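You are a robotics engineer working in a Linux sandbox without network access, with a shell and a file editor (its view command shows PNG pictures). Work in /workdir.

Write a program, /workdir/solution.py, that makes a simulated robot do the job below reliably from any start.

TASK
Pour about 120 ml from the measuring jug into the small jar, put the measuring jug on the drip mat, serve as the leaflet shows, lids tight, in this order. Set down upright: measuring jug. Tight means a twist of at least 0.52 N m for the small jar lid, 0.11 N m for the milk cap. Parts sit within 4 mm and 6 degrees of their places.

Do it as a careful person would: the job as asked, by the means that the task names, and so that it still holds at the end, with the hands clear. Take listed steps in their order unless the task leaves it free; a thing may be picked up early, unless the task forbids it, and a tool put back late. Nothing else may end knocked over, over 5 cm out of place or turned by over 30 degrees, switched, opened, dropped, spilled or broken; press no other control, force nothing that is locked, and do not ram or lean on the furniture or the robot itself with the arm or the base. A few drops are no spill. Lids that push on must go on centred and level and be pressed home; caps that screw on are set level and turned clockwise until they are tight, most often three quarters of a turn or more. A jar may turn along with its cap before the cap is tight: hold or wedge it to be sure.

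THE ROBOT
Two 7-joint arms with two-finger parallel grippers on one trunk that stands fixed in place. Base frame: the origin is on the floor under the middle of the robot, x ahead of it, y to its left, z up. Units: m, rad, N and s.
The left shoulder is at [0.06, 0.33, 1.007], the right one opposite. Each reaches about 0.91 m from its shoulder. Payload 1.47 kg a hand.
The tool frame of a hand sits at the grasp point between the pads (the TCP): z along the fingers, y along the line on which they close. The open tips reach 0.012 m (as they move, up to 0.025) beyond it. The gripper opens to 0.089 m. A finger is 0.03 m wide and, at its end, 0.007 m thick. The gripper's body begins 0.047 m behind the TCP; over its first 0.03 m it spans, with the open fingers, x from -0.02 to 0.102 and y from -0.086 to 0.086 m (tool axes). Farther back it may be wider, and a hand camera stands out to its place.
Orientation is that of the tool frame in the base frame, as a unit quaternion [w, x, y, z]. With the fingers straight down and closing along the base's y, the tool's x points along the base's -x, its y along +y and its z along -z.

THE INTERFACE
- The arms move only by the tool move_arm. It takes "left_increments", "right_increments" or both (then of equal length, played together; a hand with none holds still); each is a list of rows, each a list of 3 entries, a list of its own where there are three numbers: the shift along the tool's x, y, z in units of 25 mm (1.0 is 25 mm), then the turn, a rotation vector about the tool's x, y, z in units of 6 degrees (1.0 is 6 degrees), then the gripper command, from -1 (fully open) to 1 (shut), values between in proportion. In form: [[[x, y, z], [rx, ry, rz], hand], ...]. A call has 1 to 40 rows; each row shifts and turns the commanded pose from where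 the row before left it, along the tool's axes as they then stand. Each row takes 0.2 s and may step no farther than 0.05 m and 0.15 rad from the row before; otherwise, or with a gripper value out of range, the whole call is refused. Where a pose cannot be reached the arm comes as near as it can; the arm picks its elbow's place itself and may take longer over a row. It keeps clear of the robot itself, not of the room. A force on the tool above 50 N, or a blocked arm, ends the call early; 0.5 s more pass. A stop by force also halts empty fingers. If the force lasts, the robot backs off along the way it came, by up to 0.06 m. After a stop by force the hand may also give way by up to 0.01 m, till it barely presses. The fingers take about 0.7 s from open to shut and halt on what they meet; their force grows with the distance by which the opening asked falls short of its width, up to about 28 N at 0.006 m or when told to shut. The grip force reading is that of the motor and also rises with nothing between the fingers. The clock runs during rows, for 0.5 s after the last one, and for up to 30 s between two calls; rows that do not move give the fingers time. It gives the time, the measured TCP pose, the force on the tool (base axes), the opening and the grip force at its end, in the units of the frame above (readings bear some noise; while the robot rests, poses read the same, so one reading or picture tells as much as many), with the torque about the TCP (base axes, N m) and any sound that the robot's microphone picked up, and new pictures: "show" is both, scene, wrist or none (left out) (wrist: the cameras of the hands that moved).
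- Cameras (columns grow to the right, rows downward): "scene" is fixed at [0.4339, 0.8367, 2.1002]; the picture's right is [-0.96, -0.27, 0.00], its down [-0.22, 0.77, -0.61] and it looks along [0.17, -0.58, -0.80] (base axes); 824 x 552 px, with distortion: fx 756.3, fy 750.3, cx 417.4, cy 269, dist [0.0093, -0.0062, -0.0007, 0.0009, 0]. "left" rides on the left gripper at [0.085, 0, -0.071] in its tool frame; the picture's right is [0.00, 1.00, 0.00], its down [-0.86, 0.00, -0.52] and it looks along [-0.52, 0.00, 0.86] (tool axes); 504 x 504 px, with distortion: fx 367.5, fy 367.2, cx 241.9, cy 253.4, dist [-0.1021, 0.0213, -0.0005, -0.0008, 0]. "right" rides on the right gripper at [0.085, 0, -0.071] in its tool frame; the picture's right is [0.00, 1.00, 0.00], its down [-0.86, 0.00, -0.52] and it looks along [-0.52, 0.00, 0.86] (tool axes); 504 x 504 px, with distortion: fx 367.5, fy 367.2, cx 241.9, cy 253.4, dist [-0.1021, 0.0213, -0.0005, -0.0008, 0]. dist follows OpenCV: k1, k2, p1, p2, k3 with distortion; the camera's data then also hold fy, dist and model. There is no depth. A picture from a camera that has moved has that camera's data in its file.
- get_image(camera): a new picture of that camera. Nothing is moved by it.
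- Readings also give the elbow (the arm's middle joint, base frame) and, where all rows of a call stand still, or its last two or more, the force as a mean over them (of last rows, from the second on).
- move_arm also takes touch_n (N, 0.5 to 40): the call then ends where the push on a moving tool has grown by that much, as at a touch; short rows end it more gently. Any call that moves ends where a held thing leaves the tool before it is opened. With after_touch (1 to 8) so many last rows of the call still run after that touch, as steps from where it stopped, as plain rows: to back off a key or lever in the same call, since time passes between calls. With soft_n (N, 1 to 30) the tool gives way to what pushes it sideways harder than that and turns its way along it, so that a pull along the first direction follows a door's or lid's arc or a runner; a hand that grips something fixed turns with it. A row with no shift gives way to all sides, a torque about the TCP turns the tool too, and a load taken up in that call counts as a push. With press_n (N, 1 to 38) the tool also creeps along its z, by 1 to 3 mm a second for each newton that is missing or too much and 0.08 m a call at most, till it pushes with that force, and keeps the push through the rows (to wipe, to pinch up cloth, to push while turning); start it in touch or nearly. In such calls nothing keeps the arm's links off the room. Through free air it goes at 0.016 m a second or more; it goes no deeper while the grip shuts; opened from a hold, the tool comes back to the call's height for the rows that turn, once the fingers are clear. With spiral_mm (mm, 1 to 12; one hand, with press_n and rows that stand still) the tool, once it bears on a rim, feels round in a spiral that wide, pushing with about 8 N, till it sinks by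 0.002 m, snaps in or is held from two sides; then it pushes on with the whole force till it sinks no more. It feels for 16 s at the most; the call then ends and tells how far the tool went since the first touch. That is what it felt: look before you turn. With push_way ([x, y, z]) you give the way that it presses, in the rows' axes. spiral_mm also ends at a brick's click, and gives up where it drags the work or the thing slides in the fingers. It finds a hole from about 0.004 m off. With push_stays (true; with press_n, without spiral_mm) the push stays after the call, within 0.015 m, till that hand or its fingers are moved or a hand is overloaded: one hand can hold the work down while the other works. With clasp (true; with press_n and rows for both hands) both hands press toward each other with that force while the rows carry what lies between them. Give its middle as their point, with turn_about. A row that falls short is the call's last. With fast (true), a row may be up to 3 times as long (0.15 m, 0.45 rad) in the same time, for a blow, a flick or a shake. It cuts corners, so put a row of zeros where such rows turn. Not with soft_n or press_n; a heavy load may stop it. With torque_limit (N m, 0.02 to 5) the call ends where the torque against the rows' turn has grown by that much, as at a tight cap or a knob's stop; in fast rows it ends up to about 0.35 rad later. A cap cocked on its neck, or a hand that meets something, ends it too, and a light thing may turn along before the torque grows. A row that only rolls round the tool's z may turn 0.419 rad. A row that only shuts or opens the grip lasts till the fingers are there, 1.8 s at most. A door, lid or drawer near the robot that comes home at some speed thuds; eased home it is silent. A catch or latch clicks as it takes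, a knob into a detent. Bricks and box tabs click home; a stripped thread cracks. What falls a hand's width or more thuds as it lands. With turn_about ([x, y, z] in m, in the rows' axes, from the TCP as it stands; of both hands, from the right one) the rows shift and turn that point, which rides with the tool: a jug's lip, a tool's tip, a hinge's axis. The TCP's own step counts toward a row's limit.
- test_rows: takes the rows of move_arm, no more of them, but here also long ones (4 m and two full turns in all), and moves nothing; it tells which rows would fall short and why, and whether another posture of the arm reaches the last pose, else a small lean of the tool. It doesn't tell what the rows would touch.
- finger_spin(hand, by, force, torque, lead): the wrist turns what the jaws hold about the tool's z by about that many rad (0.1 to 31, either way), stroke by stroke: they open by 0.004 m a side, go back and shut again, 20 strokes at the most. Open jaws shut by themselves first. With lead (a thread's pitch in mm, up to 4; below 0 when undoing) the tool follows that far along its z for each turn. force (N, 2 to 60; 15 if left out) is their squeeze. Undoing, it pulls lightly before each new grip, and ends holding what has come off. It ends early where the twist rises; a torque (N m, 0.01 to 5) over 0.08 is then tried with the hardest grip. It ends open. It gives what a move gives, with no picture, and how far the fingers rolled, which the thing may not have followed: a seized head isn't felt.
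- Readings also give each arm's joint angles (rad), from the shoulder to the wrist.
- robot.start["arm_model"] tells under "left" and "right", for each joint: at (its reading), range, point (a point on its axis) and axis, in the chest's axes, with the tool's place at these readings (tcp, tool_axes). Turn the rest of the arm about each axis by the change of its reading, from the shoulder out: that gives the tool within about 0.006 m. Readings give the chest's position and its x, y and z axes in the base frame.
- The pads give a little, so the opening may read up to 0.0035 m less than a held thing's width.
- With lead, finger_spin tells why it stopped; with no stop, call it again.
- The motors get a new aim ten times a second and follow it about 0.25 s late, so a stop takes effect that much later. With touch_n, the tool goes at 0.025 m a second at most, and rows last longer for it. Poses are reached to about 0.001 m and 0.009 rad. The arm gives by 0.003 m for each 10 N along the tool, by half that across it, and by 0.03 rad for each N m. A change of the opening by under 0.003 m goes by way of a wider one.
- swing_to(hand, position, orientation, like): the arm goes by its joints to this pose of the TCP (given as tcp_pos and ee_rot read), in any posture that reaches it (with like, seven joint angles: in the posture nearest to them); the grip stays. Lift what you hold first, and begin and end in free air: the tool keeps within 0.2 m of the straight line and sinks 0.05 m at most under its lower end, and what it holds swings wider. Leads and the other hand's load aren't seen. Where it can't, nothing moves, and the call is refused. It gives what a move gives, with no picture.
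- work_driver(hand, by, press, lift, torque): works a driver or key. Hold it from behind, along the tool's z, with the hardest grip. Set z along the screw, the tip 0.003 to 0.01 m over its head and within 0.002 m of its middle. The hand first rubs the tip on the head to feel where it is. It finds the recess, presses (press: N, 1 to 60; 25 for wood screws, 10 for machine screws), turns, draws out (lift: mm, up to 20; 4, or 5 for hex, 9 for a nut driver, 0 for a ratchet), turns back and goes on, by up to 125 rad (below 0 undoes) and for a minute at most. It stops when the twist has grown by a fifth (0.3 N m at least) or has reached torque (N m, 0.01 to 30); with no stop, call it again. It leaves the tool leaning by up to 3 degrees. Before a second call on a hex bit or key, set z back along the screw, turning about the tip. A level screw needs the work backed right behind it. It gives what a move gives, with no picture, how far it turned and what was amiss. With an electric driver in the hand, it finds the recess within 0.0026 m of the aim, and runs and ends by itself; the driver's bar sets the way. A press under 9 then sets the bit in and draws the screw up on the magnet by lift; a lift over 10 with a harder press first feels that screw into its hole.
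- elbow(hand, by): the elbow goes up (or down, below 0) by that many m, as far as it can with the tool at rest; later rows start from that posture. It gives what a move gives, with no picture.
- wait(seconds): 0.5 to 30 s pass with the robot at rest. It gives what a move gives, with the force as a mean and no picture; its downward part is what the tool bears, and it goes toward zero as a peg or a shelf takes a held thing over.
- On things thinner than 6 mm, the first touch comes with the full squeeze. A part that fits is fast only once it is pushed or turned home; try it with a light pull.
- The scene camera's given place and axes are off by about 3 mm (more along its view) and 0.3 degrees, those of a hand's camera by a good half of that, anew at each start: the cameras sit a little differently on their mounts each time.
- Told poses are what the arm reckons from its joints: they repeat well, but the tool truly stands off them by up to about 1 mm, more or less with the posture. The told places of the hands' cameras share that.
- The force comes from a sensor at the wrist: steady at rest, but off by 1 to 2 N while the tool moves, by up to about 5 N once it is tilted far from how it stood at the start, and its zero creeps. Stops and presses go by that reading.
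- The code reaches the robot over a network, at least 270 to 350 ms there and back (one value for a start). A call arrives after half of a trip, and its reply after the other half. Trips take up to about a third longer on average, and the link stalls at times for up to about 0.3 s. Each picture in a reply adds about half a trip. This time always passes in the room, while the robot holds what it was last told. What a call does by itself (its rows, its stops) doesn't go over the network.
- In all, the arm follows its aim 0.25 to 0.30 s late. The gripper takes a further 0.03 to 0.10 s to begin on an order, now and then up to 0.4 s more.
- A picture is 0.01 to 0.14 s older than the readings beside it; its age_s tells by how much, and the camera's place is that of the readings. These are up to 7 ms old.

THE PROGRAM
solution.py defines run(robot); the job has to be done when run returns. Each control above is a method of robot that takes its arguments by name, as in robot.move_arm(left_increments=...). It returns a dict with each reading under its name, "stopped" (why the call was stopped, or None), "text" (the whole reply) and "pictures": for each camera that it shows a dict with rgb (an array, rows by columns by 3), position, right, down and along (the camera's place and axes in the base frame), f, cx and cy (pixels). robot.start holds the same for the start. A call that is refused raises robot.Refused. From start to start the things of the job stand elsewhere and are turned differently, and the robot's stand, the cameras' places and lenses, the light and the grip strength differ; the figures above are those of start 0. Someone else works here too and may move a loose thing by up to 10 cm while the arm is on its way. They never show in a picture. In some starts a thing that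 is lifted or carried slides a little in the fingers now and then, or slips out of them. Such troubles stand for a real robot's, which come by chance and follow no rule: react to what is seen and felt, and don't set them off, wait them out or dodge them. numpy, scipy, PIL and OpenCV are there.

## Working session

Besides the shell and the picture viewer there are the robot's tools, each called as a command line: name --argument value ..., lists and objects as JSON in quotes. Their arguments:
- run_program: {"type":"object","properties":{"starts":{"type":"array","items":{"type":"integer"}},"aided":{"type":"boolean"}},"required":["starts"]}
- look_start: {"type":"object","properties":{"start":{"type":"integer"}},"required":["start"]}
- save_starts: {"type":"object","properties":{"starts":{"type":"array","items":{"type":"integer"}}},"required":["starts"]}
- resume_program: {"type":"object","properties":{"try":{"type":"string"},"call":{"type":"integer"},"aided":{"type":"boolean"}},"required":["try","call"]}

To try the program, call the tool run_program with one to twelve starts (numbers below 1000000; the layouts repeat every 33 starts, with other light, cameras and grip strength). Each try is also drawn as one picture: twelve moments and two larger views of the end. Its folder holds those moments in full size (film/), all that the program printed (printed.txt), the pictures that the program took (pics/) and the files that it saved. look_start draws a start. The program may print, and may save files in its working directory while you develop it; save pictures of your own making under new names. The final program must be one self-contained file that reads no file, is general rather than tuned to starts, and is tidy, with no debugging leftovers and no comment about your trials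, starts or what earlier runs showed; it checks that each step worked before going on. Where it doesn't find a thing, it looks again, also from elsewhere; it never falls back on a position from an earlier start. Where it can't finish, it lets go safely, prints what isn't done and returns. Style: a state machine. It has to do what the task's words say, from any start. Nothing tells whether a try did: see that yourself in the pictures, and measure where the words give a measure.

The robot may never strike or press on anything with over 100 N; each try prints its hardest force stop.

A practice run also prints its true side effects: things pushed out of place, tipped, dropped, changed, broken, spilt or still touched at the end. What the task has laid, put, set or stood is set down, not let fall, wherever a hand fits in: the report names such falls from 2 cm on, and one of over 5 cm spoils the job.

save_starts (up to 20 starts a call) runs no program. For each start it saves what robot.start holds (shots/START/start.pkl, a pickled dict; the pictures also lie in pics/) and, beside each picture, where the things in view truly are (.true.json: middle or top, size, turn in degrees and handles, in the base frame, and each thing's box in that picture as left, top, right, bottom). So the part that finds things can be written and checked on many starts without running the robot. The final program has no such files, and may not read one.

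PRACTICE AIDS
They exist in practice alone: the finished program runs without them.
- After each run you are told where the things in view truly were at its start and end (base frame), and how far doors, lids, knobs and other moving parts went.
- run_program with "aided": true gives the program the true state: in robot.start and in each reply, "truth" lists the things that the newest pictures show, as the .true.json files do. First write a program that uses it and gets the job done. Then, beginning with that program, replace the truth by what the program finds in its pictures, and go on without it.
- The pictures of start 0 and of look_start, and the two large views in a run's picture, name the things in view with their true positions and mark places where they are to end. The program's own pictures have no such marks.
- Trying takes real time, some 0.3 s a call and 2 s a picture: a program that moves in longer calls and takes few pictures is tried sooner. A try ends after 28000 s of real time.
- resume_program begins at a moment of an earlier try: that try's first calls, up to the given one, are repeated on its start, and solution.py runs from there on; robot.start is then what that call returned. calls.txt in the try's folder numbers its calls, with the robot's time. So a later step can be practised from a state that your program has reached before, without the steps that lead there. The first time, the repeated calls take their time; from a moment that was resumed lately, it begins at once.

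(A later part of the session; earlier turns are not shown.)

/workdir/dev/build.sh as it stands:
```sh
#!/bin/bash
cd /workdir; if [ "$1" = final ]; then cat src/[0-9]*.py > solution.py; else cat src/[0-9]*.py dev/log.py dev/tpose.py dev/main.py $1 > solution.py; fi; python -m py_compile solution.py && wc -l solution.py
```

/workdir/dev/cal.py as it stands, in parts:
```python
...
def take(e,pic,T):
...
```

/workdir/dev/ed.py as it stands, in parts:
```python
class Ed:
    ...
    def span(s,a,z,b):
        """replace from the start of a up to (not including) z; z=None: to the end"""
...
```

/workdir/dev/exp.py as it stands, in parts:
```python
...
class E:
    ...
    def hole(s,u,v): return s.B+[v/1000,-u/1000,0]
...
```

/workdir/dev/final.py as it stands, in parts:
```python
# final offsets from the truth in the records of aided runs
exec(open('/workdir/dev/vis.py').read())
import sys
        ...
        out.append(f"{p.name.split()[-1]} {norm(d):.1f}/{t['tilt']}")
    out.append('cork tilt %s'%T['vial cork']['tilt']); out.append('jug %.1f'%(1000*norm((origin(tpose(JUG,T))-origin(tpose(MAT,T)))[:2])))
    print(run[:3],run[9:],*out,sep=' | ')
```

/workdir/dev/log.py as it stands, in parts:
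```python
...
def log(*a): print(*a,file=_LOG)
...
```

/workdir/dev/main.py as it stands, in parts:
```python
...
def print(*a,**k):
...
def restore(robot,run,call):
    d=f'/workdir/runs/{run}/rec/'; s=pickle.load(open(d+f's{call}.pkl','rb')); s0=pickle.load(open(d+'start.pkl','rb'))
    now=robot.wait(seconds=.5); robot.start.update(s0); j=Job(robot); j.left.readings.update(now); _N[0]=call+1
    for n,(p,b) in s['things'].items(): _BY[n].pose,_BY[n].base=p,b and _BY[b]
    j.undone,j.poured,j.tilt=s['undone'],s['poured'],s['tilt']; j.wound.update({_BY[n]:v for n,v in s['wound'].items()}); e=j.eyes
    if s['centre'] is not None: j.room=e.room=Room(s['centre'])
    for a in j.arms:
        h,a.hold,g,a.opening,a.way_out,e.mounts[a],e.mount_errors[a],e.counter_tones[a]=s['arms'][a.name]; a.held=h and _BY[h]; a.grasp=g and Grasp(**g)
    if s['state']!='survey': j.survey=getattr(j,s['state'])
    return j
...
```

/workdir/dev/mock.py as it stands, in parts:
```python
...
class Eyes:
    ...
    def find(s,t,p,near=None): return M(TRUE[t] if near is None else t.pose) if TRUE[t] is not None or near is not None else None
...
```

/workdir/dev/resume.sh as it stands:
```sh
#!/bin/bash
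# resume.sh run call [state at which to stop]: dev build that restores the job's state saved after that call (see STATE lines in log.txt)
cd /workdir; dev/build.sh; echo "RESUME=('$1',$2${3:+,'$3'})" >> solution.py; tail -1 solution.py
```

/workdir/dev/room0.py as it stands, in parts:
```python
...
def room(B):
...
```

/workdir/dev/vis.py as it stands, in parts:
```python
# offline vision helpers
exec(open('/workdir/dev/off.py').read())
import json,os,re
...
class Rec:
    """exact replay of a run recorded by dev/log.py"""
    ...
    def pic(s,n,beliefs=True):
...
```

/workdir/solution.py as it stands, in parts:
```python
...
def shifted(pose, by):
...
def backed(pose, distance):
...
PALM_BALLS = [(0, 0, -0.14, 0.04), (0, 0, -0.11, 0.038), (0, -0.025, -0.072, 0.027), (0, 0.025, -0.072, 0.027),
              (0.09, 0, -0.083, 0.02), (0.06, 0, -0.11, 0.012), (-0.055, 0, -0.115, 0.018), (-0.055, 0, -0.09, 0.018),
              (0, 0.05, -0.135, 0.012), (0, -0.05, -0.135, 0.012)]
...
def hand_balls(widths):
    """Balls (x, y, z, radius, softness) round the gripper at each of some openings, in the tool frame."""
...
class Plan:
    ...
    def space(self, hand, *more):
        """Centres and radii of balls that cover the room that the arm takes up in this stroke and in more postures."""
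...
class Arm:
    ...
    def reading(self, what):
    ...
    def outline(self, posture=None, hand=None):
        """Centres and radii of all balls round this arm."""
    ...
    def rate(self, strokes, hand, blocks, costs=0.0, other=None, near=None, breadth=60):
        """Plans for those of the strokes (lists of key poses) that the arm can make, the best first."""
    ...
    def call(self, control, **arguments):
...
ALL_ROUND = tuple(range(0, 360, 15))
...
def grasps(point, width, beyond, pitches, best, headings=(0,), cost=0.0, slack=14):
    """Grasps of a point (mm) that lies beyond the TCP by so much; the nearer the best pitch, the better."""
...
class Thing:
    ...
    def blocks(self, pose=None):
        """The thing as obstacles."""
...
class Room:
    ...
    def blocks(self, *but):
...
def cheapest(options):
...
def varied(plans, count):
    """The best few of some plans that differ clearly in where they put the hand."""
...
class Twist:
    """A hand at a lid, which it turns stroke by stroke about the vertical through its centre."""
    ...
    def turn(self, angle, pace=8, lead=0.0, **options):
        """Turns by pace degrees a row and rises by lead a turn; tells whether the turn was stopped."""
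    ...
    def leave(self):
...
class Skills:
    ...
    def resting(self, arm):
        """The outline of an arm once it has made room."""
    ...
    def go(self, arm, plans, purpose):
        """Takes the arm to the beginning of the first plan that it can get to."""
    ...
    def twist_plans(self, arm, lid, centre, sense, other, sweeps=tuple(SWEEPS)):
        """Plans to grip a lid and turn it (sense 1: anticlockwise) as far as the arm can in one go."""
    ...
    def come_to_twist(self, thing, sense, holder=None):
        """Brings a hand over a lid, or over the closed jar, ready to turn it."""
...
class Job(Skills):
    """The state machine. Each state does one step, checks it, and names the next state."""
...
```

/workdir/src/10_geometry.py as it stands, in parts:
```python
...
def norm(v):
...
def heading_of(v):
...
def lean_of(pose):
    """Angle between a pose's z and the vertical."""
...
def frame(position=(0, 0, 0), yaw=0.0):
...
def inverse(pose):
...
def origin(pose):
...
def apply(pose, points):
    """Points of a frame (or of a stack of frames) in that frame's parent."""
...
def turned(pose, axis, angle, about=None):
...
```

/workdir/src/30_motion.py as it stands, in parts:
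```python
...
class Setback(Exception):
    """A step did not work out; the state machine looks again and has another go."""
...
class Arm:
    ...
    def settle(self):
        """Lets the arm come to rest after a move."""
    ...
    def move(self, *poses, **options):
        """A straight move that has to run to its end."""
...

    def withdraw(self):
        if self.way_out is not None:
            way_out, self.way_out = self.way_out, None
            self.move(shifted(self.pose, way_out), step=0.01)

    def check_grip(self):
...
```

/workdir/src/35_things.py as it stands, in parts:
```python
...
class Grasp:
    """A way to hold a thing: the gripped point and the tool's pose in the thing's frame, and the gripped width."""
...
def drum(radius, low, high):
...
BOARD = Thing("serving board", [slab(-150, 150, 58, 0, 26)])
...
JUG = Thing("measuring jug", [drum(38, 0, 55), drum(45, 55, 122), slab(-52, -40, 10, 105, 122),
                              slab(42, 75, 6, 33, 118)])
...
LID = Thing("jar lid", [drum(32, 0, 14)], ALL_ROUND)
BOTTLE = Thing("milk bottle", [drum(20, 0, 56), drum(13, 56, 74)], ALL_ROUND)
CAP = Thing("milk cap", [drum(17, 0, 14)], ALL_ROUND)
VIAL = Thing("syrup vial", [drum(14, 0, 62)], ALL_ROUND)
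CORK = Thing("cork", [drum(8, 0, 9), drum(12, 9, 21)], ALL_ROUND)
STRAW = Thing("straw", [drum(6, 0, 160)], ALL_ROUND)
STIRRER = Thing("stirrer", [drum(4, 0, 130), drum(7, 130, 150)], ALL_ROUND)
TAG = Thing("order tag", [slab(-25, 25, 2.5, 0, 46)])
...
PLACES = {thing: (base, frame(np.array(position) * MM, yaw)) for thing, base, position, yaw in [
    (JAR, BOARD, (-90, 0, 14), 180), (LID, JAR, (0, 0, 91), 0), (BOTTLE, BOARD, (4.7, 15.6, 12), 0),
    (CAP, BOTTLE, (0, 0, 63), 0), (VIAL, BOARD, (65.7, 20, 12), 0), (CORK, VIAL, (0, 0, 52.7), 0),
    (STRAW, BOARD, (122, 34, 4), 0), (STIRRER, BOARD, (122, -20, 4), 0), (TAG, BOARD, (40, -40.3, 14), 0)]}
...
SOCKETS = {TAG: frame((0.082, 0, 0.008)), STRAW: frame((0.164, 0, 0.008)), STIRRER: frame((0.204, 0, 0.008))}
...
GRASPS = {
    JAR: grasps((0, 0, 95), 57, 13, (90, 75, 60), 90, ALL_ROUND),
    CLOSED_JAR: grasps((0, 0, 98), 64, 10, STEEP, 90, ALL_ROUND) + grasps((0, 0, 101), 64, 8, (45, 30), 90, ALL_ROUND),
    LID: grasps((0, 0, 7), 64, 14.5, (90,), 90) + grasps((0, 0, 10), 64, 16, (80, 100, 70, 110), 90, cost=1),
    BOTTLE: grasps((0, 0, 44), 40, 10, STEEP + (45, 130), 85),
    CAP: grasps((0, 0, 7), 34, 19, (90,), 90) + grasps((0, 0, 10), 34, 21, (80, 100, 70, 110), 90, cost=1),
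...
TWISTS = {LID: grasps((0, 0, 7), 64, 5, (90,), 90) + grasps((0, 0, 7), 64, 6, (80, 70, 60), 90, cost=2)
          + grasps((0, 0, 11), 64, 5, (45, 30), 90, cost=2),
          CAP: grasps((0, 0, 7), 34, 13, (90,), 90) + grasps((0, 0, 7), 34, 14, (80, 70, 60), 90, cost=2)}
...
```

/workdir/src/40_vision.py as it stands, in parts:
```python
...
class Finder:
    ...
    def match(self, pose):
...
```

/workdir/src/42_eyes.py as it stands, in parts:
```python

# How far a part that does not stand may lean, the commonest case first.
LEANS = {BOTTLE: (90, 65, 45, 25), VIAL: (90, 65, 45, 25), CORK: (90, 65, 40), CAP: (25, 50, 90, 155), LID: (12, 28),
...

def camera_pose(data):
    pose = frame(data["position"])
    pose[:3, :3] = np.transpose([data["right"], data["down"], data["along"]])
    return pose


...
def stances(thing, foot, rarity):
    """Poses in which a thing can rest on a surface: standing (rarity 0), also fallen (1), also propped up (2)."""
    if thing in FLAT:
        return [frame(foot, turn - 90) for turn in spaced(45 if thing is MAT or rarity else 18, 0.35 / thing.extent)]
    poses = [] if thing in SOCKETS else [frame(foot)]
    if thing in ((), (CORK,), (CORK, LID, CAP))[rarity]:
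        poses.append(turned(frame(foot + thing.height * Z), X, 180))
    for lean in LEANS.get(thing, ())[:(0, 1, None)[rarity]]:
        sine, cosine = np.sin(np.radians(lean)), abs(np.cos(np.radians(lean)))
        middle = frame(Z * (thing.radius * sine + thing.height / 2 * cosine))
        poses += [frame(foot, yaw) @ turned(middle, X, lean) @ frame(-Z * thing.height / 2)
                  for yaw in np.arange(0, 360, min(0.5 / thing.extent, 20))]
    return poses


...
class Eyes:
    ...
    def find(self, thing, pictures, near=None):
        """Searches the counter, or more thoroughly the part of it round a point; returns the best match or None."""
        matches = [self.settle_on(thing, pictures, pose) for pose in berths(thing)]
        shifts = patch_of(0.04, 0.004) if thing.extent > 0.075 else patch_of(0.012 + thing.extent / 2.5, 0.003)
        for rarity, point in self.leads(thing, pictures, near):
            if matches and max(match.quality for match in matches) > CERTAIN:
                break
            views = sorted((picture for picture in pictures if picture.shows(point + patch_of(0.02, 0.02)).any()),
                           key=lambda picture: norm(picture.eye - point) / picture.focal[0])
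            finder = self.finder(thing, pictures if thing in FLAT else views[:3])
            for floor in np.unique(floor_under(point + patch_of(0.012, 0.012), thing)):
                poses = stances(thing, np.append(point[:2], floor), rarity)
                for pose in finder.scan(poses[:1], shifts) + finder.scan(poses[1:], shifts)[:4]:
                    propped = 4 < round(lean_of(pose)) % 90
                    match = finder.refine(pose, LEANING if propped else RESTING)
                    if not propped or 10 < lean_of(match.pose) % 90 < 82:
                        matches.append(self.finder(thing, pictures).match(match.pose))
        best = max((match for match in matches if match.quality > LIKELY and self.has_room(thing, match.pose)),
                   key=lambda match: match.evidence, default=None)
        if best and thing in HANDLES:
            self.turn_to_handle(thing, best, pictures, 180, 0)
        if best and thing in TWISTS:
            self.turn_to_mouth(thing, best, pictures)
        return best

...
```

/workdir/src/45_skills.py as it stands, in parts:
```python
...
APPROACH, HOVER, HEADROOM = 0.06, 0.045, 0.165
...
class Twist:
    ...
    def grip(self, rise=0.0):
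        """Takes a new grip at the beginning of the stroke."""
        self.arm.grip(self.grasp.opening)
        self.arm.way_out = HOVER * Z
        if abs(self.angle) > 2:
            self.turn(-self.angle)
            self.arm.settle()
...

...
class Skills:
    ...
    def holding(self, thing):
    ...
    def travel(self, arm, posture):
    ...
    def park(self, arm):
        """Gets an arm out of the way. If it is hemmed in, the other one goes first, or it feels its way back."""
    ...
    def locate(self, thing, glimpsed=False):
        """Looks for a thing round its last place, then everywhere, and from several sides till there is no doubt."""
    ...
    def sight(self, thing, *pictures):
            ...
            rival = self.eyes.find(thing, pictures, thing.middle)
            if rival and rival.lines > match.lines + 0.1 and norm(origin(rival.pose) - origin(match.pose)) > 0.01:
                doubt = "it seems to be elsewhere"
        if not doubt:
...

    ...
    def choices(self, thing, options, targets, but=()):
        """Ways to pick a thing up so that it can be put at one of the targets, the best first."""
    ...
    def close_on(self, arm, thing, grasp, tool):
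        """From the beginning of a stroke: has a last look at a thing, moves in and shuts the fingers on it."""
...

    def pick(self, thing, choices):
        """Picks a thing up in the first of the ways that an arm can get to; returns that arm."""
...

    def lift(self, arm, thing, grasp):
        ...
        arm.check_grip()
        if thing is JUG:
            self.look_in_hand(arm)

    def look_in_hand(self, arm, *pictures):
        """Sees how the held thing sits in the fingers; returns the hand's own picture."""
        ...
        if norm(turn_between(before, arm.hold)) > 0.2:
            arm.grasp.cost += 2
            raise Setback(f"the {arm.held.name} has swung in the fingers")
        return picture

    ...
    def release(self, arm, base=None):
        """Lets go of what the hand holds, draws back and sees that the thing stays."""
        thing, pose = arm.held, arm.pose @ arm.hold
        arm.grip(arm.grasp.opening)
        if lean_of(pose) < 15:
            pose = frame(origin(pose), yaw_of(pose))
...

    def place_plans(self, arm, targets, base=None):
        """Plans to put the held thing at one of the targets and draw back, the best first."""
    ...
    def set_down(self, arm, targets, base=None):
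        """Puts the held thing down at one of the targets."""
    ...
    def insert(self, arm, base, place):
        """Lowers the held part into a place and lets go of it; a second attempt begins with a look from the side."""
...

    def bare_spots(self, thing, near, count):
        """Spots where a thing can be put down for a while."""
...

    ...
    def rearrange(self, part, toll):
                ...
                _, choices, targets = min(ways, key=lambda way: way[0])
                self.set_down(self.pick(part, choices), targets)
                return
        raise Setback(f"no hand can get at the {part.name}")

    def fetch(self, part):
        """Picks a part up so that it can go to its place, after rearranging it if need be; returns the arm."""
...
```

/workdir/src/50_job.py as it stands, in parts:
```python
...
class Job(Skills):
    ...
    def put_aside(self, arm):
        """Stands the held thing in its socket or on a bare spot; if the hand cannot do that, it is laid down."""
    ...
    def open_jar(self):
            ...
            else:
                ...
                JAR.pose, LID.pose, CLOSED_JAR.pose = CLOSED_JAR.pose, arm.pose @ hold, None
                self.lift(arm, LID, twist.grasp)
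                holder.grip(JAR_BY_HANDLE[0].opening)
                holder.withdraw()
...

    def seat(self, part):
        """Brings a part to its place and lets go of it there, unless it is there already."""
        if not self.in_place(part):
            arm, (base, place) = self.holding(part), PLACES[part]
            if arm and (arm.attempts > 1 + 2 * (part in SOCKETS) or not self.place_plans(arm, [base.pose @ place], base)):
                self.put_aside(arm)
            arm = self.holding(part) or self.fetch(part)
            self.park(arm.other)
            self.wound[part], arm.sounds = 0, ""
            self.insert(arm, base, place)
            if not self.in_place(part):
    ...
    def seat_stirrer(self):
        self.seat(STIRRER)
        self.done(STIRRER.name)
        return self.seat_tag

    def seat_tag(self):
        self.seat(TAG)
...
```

```bash
cd /workdir && cat > tmp/e.py <<'EOF'
import sys; sys.path.insert(0,'/workdir/dev'); from ed import Ed
e=Ed(42)
e.span("# How far a part that does not stand","\n\ndef camera_pose",'''# How far a part leans when it has fallen over, and how far it may lean when it is propped up on something.
LIES = {BOTTLE: (90,), VIAL: (90,), CORK: (90, 62), CAP: (90,), STRAW: (90,), STIRRER: (90,), TAG: (90,)}
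LEANS = {BOTTLE: (65, 45, 25), VIAL: (65, 45, 25), CORK: (25,), CAP: (25, 50, 155), LID: (12, 28)}
''')
e.span("    for lean in LEANS.get(thing, ())[:(0, 1, None)[rarity]]:","        poses += [frame(foot, yaw) @","""    lies, leans = LIES.get(thing, ()), LEANS.get(thing, ())
    for lean in ((), leans[:1] if thing in TWISTS else lies, lies + leans)[rarity]:
        sine, cosine = np.sin(np.radians(lean)), np.cos(np.radians(lean))
        middle = frame(Z * max(part[3] * sine + (thing.height / 2 - z) * cosine for part in thing.bulk for z in part[4:6]))
""")
e("propped = 4 < round(lean_of(pose)) % 90","propped = round(lean_of(pose)) in LEANS.get(thing, ())")
e=Ed(35)
e("drum(8, 0, 9), drum(12, 9, 21)","drum(7.3, 0, 9), drum(12, 9, 21)")
e=Ed(45)
e("""            if rival and rival.lines > match.lines + 0.1 and norm(origin(rival.pose) - origin(match.pose)) > 0.01:
""","""            if (rival and rival.lines > match.lines + 0.1 and norm(origin(rival.pose) - origin(match.pose)) > 0.01
                    and not (thing in SOCKETS and lean_of(rival.pose) > lean_of(thing.pose) + 45)):
""")
e("""            arm.grasp.cost += 2
""","""            arm.grasp.cost += 2
            arm.attempts = max(arm.attempts, 1)
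""")
e.span("    def pick(self, thing, choices):","        arm.way_out = HOVER * Z\n        arm.withdraw()\n        arm.check_grip()",'''    def seize(self, thing, choices):
        """Takes hold of a thing in the first of the ways that an arm can get to; returns that arm."""
        for choice in choices[:6]:
            arm = choice.arm
            self.park(arm.other)
            if self.travel(arm, choice.plan.first):
                self.close_on(arm, thing, choice.grasp, choice.plan.stroke[1])
                arm.take(thing, choice.grasp)
                return arm
        raise Setback(f"no hand can get at the {thing.name}")

    def pick(self, thing, choices):
        arm = self.seize(thing, choices)
        self.lift(arm)
        return arm

    def lift(self, arm):
''')
e("""        if thing is JUG:
            self.look_in_hand(arm)""","""        if arm.held is JUG:
            self.look_in_hand(arm)""")
e("""        arm.grip(arm.grasp.opening)
        if lean_of(pose) < 15:""","""        if thing is STIRRER:
            arm.grip(arm.width + 0.002)
        arm.grip(arm.grasp.opening)
        if lean_of(pose) < 15:""")
e("""                self.set_down(self.pick(part, choices), targets)
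                return
""","""                self.set_down(self.pick(part, choices), targets)
                if not part.upright:
                    self.locate(part, glimpsed=True)
                return
""")
e("""    def bare_spots(self""",'''    def straighten(self, part):
        """Stands garnish upright that leans in its hole."""
        pose = part.pose
        arm = self.seize(part, self.choices(part, GRASPS[part], [pose]))
        pose = arm.pose @ arm.hold
        arm.move(turned(arm.pose, np.cross(pose[:3, 2], Z), lean_of(pose), apply(pose, 0.011 * Z)), turn=0.02)
        arm.settle()
        self.release(arm, BOARD)

    def bare_spots(self''')
e("""        pose = part.pose
        arm = self.seize(part, self.choices(part, GRASPS[part], [pose]))
""","""        arm = self.seize(part, self.choices(part, GRASPS[part], [part.pose]))
""")
e=Ed(30)
e("""    def withdraw(self):""",'''    def take(self, thing, grasp):
        """Notes that the fingers have shut on a thing, which centres it between them."""
        self.held, self.hold, self.grasp, self.attempts = thing, inverse(self.pose) @ thing.pose, grasp, 0
        self.hold[1, 3] -= apply(self.hold, grasp.point)[1]
        thing.pose = thing.base = None

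    def withdraw(self):''')
e=Ed(50)
e("""                self.lift(arm, LID, twist.grasp)
""","""                arm.take(LID, twist.grasp)
                self.lift(arm)
""")
e("""            if arm and (arm.attempts > 1 + 2 * (part in SOCKETS) or not self.place_plans(arm, [base.pose @ place], base)):
                self.put_aside(arm)
""","""            if arm and not self.may_offer_again(arm):
                self.put_aside(arm)
""")
e("arm, (base, place) = self.holding(part), PLACES[part]","arm = self.holding(part)")
e("self.insert(arm, base, place)","self.insert(arm, *PLACES[part])")
e("""    def seat(self, part):""",'''    def may_offer_again(self, arm):
        """Whether the held part is worth another attempt at its place, or had better be gripped anew."""
        part, (base, place) = arm.held, PLACES[arm.held]
        hopeful = arm.attempts < 4 if part in SOCKETS else arm.attempts < 2 and arm.grasp in GRASPS[part]
        return hopeful and self.place_plans(arm, [base.pose @ place], base)

    def seat(self, part):''')
e("""        self.seat(STIRRER)
""","""        self.seat(STIRRER)
        for _ in range(3):
            if lean_of(STIRRER.pose) > 2:
                self.straighten(STIRRER)
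""")
e=Ed('dev/main.py')
e("a.grasp=g and Grasp(**g)","a.grasp=g and next((x for x in GRASPS.get(a.held,()) if np.allclose(x.tool,g['tool'])),Grasp(**g))")
EOF
python tmp/e.py && dev/build.sh && cat > tmp/ck.py <<'EOF'
exec(open('/workdir/dev/vis.py').read())
for run,sets in (('018_start151',([80],[81],[82],[83],[82,83],[82,83,84],[85],[86],[87],[86,87])),('018_start137',([75],[76],[77],[78])),):
  R=Rec(run)
  for ns in sets:
    P=[R.pic(n) for n in ns]
    if CORK.pose is None: continue
    T=R.T['vial cork']
    m=R.eyes.find(CORK,P,CORK.middle); print(ns,T['tilt'],m and (round(lean_of(m.pose)),round(heading_of(m.pose[:3,2])),round(float(m.quality),2),((apply(m.pose,.0105*Z)-T['centre'])*1000).round(1)), round(lean_of(CORK.pose)))
EOF
python tmp/ck.py; cat dev/res.py | head -30
```

```text
2793 solution.py
[80] 61 (90, -120, 0.45, array([8.8, 7.3, 1. ])) 90
[81] 61 (27, 35, 0.57, array([-0.2, -0.2,  0.4])) 90
[82] 61 (30, 126, 0.57, array([3.9, 1.3, 0.5])) 90
[83] 61 (62, 35, 0.61, array([-0.3,  0.3,  0.4])) 39
[82, 83] 61 (62, 32, 0.65, array([0.4, 0.3, 0.2])) 39
[82, 83, 84] 61 (62, 33, 0.65, array([0.3, 0.3, 0.3])) 62
[85] 61 (40, 56, 0.63, array([4.6, 2.9, 3.6])) 45
[86] 61 (22, 137, 0.46, array([1.3, 4.3, 2.9])) 45
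[87] 61 (62, -8, 0.6, array([-1. , -0.2,  0.4])) 35
[86, 87] 61 (62, -9, 0.61, array([ 0.3, -0.2,  0.3])) 35
[75] 180 (0, 156, 0.42, array([50.6, 58.4, 26.5])) 180
[77] 61 (15, -8, 0.41, array([ 49.8, -74.7,  11.8])) 90
[78] 61 (21, 38, 0.71, array([3.2, 0.5, 2.7])) 90

import pickle
def fixstart(robot):
    if 'arm_model' not in robot.start: robot.start['arm_model']=ARMM
class Rig:
    def __init__(s,robot):
        fixstart(robot); s.robot=robot; rd=dict(robot.start); s.L,s.R=Arm(robot,'left',rd),Arm(robot,'right',rd); s.L.other=s.R; s.R.other=s.L; s.L.call('wait',seconds=.5)
    def tr(s,cam,*names):
        r=s.robot.get_image(camera=cam); N={t['name']:t for t in r['truth']}
        log('   TRUE',*[(n,N[n]['centre'],N[n]['yaw'],N[n]['tilt']) for n in names if n in N]); return N
ARMM={"left": {"point": [[0.06, 0.33, 0.0], [0.06, 0.33, 0.0], [0.0059, 0.3785, 0.2838], [0.0427, 0.3435, 0.2969], [0.2527, 0.1424, 0.4939], [0.2527, 0.1424, 0.4939], [0.3077, 0.0898, 0.397]], "range": [[-3.05433, 3.05433], [-2.02458, 2.05949], [-3.05433, 3.05433], [-0.05236, 3.15905], [-3.05433, 3.05433], [-1.65806, 3.10669], [-3.05433, 3.05433]]}, "right": {"point": [[0.06, -0.33, 0.0], [0.06, -0.33, 0.0], [0.001, -0.3832, 0.282], [0.0396, -0.3506, 0.2963], [0.2277, -0.1937, 0.5479], [0.2277, -0.1937, 0.5479], [0.2859, -0.1448, 0.451]], "range": [[-3.05433, 3.05433], [-2.02458, 2.05949], [-3.05433, 3.05433], [-0.05236, 3.15905], [-3.05433, 3.05433], [-1.65806, 3.10669], [-3.05433, 3.05433]]}}
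```

```bash
cd /workdir && sed -i 's/ CORK: (25,), CAP/ CAP/' src/42_eyes.py && dev/resume.sh 018_start183 423 && cat >> solution.py <<'EOF'
def _exp(j):
    def tr(arm):
        r=j.robot.get_image(camera='scene'); N={t['name']:t for t in r['truth']}
        r=j.robot.get_image(camera=arm.name); N.update({t['name']:t for t in r['truth']})
        return [N[n]['yaw'] for n in ('milk cap','little milk bottle') if n in N]
    G=grasps((0,0,33),40,12,(15,25,35),20,ALL_ROUND); tools=np.array([BOTTLE.pose@g.tool for g in G]); found=[]
    for arm in j.arms:
        for tw in varied(j.twist_plans(arm,CAP,CAP.middle,-1,j.resting(arm.other),[70]),6):
            for p in arm.other.rate(np.stack([backed(tools,.06),tools],1),hand_balls([G[0].opening,.04]),j.room.blocks(BOTTLE,CAP),[g.cost for g in G],tw.space(hand_balls([.05]),j.rests[arm]))[:3]:
                p.cost+=tw.cost; found.append(p)
    found=cheapest(found); print('hold',[(p.arm.name,round(p.cost,1)) for p in found[:4]])
    h=found[0].arm; j.park(h.other); p=j.go(h,[p for p in found if p.arm is h],'x'); j.close_on(h,BOTTLE,G[p.index],p.stroke[1])
    t=j.come_to_twist(CAP,-1,h); t.grip(); a=t.arm
    a.call('wait',seconds=3); t.idle+=t.resistance; m0=h.reading('moment')[2]; print('start',tr(h))
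    for i in range(14):
        t.turn(.7 if i<8 else 1.5,pace=.5); a.call('wait',seconds=2); print(round(t.angle,1),round(t.resistance,3),tr(h),a.reading('force'))
    t.leave(); h.grip(G[0].opening); h.withdraw()
Job.seat_vial=_exp
EOF
```

```text
2793 solution.py
RESUME=('018_start183',423)
```

resume_program --try "018_start183" --call 423 --aided true

```text
start 183: the program ran to its end; ended at 862 s after 1 calls; force stops 0; side effects: none; picture: runs/019_start183/film.png
truly, at the start (base frame, m): measuring jug middle [0.792, 0.01, 0.961], turned 63.0 degrees; small jar middle [0.506, -0.302, 0.951], turned 172.0 degrees; drip mat middle [0.769, -0.167, 0.903], turned -101.0 degrees; little milk bottle middle [0.391, 0.179, 0.92], turned 91.0 degrees; syrup vial middle [0.57, 0.297, 0.931], turned -156.0 degrees; steel straw middle [0.493, -0.121, 0.988], turned -89.0 degrees; wooden stirrer middle [0.494, -0.161, 0.983], turned -89.0 degrees; order tag middle [0.491, -0.039, 0.931], turned -89.0 degrees; small jar lid middle [0.521, -0.304, 0.998], turned 172.0 degrees; milk cap middle [0.374, 0.115, 0.907], turned 11.0 degrees; vial cork middle [0.406, -0.112, 0.91], turned 111.0 degrees; pump collar middle [0.41, -0.2, 0.909], turned -84.0 degrees; waffle heat dial middle [0.632, -0.319, 0.964], turned to 0.0 degrees (shut 0.0, open 210.0); garnish holder middle [0.489, 0.043, 0.915], turned -89.0 degrees
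truly, at the end (base frame, m): measuring jug middle [0.772, -0.151, 0.965], turned 80.0 degrees; small jar middle [0.617, 0.135, 0.965], turned 89.0 degrees; drip mat middle [0.769, -0.167, 0.903], turned -101.0 degrees; little milk bottle middle [0.632, 0.024, 0.949], turned -102.0 degrees; syrup vial middle [0.57, 0.297, 0.931], turned -156.0 degrees; steel straw middle [0.493, -0.121, 0.988], turned -89.0 degrees; wooden stirrer middle [0.494, -0.161, 0.983], turned -89.0 degrees; order tag middle [0.491, -0.039, 0.931], turned -89.0 degrees; small jar lid middle [0.617, 0.12, 1.012], turned -132.0 degrees; milk cap middle [0.632, 0.024, 0.982], turned 104.0 degrees; vial cork middle [0.406, -0.112, 0.91], turned 111.0 degrees; serving board middle [0.616, 0.03, 0.913], turned -90.0 degrees; garnish holder middle [0.489, 0.043, 0.915], turned -89.0 degrees; leaflet middle [0.973, 0.05, 1.045], turned -96.0 degrees; pump collar middle [0.41, -0.2, 0.909], turned -84.0 degrees; blender speed dial middle [0.75, 0.371, 1.066], turned to 0.0 degrees (shut 0.0, open 120.0)
truly, parts that move: waffle heat dial turns from 0 (shut) to 210 (open) degrees: 0 at the start, 0 to 0 on the way, 0 at the end; blender speed dial turns from 0 (shut) to 120 (open) degrees: 0 at the start, 0 to 0 on the way, 0 at the end; pulse key slides from 0 (shut) to 2 (open) mm: -0 at the start, -0 to -0 on the way, -0 at the end; waffle iron lid turns from 0 (shut) to 86 (open) degrees: -0 at the start, -0 to -0 on the way, -0 at the end; top counter unit drawer slides from 0 (shut) to 475 (open) mm: 0 at the start, 0 to 0 on the way, 0 at the end; frothing disc turns from 0 (shut) to 360 (open) degrees: 0 at the start, 0 to 0 on the way, 0 at the end; blender hood turns from 0 (shut) to 98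 (open) degrees: -0 at the start, -0 to -0 on the way, -0 at the end; right counter cupboard door turns from 0 (shut) to 108 (open) degrees: 0 at the start, 0 to 0 on the way, 0 at the end
[#424 pic0] hold []
[#424 pic0] Traceback (most recent call last):
  File "solution.py", line 2790, in run
    _J[0].run()
    ~~~~~~~~~^^
  File "solution.py", line 2225, in run
    state, setbacks = state(), 0
                      ~~~~~^^
  File "solution.py", line 2806, in _exp
    h=found[0].arm; j.park(h.other); p=j.go(h,[p for p in found if p.arm is h],'x'); j.close_on(h,BOTTLE,G[p.index],p.stroke[1])
      ~~~~~^^^
IndexError: list index out of range
```

```bash
cd /workdir && dev/resume.sh 018_start183 423 && cat >> solution.py <<'EOF'
def _exp(j):
    def tr(arm):
        N={t['name']:t for t in j.robot.get_image(camera=arm.name)['truth']}
        return [N[n]['yaw'] for n in ('milk cap','little milk bottle') if n in N]
    a,h=j.left,j.right; g=TWISTS[CAP][0]
    j.seize(CAP,[c for c in j.choices(CAP,[g],[CAP.pose],[BOTTLE]) if c.arm is a]); BOTTLE.pose=None
    a.move(shifted(a.pose,.24*Z),step=.01); a.move(shifted(a.pose,(-.15,0,0))); a.settle()
    cap=a.pose@a.hold; B=frame(origin(cap)-.063*Z)
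    G=grasps((0,0,20),40,8,(0,-10,180,190),0,ALL_ROUND); tools=np.array([B@x.tool for x in G])
    p=j.go(h,h.rate(np.stack([backed(tools,.09),tools],1),hand_balls([.07]),j.room.blocks(),0.,a.outline(hand=hand_balls([.034])[:len(PALM_BALLS)])),'x')
    h.grip(.07); h.move(p.stroke[1],step=.01); h.grip(0); print(h.width,h.reading('force'),a.reading('force'))
    class P: stroke=[0,a.pose]; grasp=g; sweep=-70
    t=Twist(a,CAP,P,origin(cap)); t.start=a.pose
    a.call('wait',seconds=3); t.idle+=t.resistance; m0=h.reading('moment')[2]; print('start',tr(h),a.reading('moment'))
    for i in range(16):
        t.turn(.7 if i<8 else 1.5,pace=.5); a.call('wait',seconds=2); print(round(t.angle,1),round(t.resistance,3),tr(h),a.reading('force'))
    h.grip(.07); raise KeyError
Job.seat_vial=_exp
EOF
```

```text
2793 solution.py
RESUME=('018_start183',423)
```

resume_program --try "018_start183" --call 423 --aided true

```text
start 183: the program ran to its end; ended at 980 s after 67 calls; force stops 0; side effects: cb cap is still touched; picture: runs/020_start183/film.png
truly, at the start (base frame, m): measuring jug middle [0.792, 0.01, 0.961], turned 63.0 degrees; small jar middle [0.506, -0.302, 0.951], turned 172.0 degrees; drip mat middle [0.769, -0.167, 0.903], turned -101.0 degrees; little milk bottle middle [0.391, 0.179, 0.92], turned 91.0 degrees; syrup vial middle [0.57, 0.297, 0.931], turned -156.0 degrees; steel straw middle [0.493, -0.121, 0.988], turned -89.0 degrees; wooden stirrer middle [0.494, -0.161, 0.983], turned -89.0 degrees; order tag middle [0.491, -0.039, 0.931], turned -89.0 degrees; small jar lid middle [0.521, -0.304, 0.998], turned 172.0 degrees; milk cap middle [0.374, 0.115, 0.907], turned 11.0 degrees; vial cork middle [0.406, -0.112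, 0.91], turned 111.0 degrees; pump collar middle [0.41, -0.2, 0.909], turned -84.0 degrees; waffle heat dial middle [0.632, -0.319, 0.964], turned to 0.0 degrees (shut 0.0, open 210.0); garnish holder middle [0.489, 0.043, 0.915], turned -89.0 degrees
truly, at the end (base frame, m): measuring jug middle [0.772, -0.151, 0.965], turned 80.0 degrees; small jar middle [0.617, 0.135, 0.965], turned 89.0 degrees; drip mat middle [0.769, -0.167, 0.903], turned -101.0 degrees; little milk bottle middle [0.483, 0.024, 1.02], turned -104.0 degrees; syrup vial middle [0.57, 0.297, 0.931], turned -156.0 degrees; steel straw middle [0.493, -0.121, 0.988], turned -89.0 degrees; order tag middle [0.491, -0.039, 0.931], turned -89.0 degrees; small jar lid middle [0.617, 0.12, 1.012], turned -132.0 degrees; milk cap middle [0.483, 0.024, 1.053], turned 102.0 degrees; vial cork middle [0.406, -0.112, 0.91], turned 111.0 degrees; garnish holder middle [0.489, 0.043, 0.915], turned -89.0 degrees; serving board middle [0.616, 0.03, 0.913], turned -90.0 degrees; waffle heat dial middle [0.632, -0.319, 0.964], turned to 0.0 degrees (shut 0.0, open 210.0); blender speed dial middle [0.75, 0.371, 1.066], turned to 0.0 degrees (shut 0.0, open 120.0)
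truly, parts that move: waffle heat dial turns from 0 (shut) to 210 (open) degrees: 0 at the start, 0 to 0 on the way, 0 at the end; blender speed dial turns from 0 (shut) to 120 (open) degrees: 0 at the start, 0 to 0 on the way, 0 at the end
[#439 pic1] 0.0393 [ 1.5  1.8 -1.5] [ 0.  -2.5 -0.3]
[#440 pic1] start [104.0, -102.0] [-0.1  -0.07 -0.03]
[#442 pic1] 0.5 0.131 [104.0, -102.0] [ 0.1 -3.3 -0.4]
[#444 pic1] 0.9 0.172 [103.0, -103.0] [ 0.8 -3.7 -0.2]
[#446 pic1] 1.6 0.291 [103.0, -103.0] [ 0.  -3.  -1.3]
[#448 pic1] 2.1 0.413 [103.0, -103.0] [ 1.1 -3.8  0.2]
[#450 pic1] 2.7 0.322 [103.0, -103.0] [ 0.5 -4.  -0.5]
[#452 pic1] 3.4 0.361 [103.0, -103.0] [-0.1 -4.1 -0.9]
[#454 pic1] 4.1 0.372 [103.0, -103.0] [ 0.4 -3.9 -0.5]
[#456 pic1] 4.8 0.451 [102.0, -103.0] [ 0.3 -3.5 -0.2]
[#458 pic1] 6.1 0.53 [102.0, -104.0] [-0.6 -4.5 -0.8]
[#460 pic1] 7.5 0.472 [102.0, -104.0] [-0.1 -3.8 -1.1]
[#462 pic1] 9.1 0.412 [102.0, -104.0] [-0.1 -3.8 -0.4]
[#464 pic1] 10.9 0.511 [102.0, -104.0] [-1.1 -3.7 -0.2]
[#466 pic1] 12.3 0.422 [102.0, -104.0] [-1.3 -3.8 -0.7]
[#468 pic1] 13.9 0.393 [102.0, -104.0] [-1.1 -3.5 -0.6]
[#470 pic1] 15.4 0.432 [102.0, -104.0] [-1.6 -3.5 -0.4]
[#472 pic1] 17.1 0.393 [102.0, -104.0] [-1.4 -3.6 -0.5]
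[#473 pic1] Traceback (most recent call last):
  File "solution.py", line 2790, in run
    _J[0].run()
    ~~~~~~~~~^^
  File "solution.py", line 2225, in run
    state, setbacks = state(), 0
                      ~~~~~^^
  File "solution.py", line 2811, in _exp
    h.grip(.07); raise KeyError
                 ^^^^^^^^^^^^^^
KeyError
```

```bash
cd /workdir && cat > dev/torq.py <<'EOF'
import re,glob,sys,numpy as np
for d in sorted(glob.glob('/workdir/runs/'+sys.argv[1])):
    out=[];lid=[]; 
    for l in open(d+'/log.txt'):
        m=re.match(r'#\d+ [\d.]+ ([lr]) (\S+) .*?(\[[-\d.,]*\]) (\[[-\d.,]*\]) (\[[-\d.,]*\]) ([\d.]+) ([\d.]+) y',l)
        if not m: continue
        p,f,mo=(np.array(eval(m[k])) for k in(3,4,5))
        if m[2].endswith('grip/reach_in'):
            p0,f0,m0=p,f,mo
            if 'bear' in m[2]: out.append('|')
        if m[2]=='bear_down/turn' or m[2].endswith('/bear_down/turn'): out.append(f"{f[2]-f0[2]:.0f}:{(mo[2]-m0[2])*100:.0f}"+(f"v{(p0[2]-p[2])*1000:.0f}" if p0[2]-p[2]>.002 else '')); g=m[7]
        if 'tighten_lid/turn' in m[2]: lid.append(f"{mo[2]-m0[2]:.2f}")
    if out: print(d[-12:-9],d[-3:],g,*out,'  LID',*lid[-3:])
EOF
python dev/torq.py '01[48]*'
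```

```text
014 133 23.4 | 12:11 13:12 13:14v4 16:12v4 16:11v4 | 11:9 13:9 15:10 16:10 16:10 16:11 18:14   LID 0.61 0.72 0.77
014 135 27.7 | 14:11v2 16:21v2 17:17v2   LID 0.67 0.72 0.78
014 138 28.3 | 14:11 15:9 16:14 16:12v3 15:6v9 | 13:6 16:11v3 16:4v3 19:16v3 20:11v3 21:26v4   LID 0.68 0.71 0.84
014 141 27.9 | 14:17 16:18   LID 0.26 0.66 0.75
014 146 28.0 | 14:14 14:14v3 16:15v7 | 13:1v2 16:15v2 17:16v3 18:15v3 20:13v3 21:21v3   LID 0.65 0.70 0.75
014 159 27.9 | 14:11 15:13 15:10v4 16:10v7 | 14:12 15:9 14:10v2 16:2v6 | 14:8 17:13 17:9 17:13v2 16:9v7 | 14:9 13:4v3 18:11v3 19:14v3 20:8v3 21:14v3 21:12v4 | 13:5 15:9 17:17 18:11 19:16 20:13 19:16v2 | 14:9 15:13 17:15 16:6v4   LID 0.64 0.67 0.82
014 162 28.0 | 13:10 15:11 16:9v3 15:9v8 | 15:13 16:13 17:12 19:13 20:20   LID 0.06 0.65 0.73
018 137 23.6 | 11:11v3 14:16v3 15:15v3   LID 0.54 0.72 0.80
018 151 27.8 | 14:4 15:12v3 18:15v3 20:15v4 | 15:14 13:11v3   LID 0.53 0.66 0.75
018 152 27.9 | 14:10v2 17:10v2 17:14v2 18:14v3 20:14v3 20:26v3   LID 0.60 0.66 0.75
018 154 27.8 | 12:6v3 15:11v3 16:16v3 17:15v3   LID 0.63 0.71 0.75
018 160 28.4 | 13:16 14:13v3 16:10v3 17:19v4 19:16v4   LID -0.11 0.63 0.73
018 173 26.9 | 12:6 13:7 16:12 16:11 18:12 19:23   LID 0.59 0.67 0.77
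018 178 28.2 | 14:8 17:16 18:15   LID 0.60 0.68 0.76
018 181 27.9 | 14:11 16:16 16:13 18:19 20:12 18:13v6 | 14:15 16:20   LID 0.60 0.67 0.78
018 183 27.8 | 13:10 16:-3 15:9v3 18:15v3 20:16v3   LID 0.55 0.66 0.78
018 189 28.1 | 14:4 15:15 17:13 18:20   LID 0.69 0.72 0.74
018 196 28.3 | 14:10 14:10 18:13 19:16 20:15   LID 0.62 0.69 0.75
```

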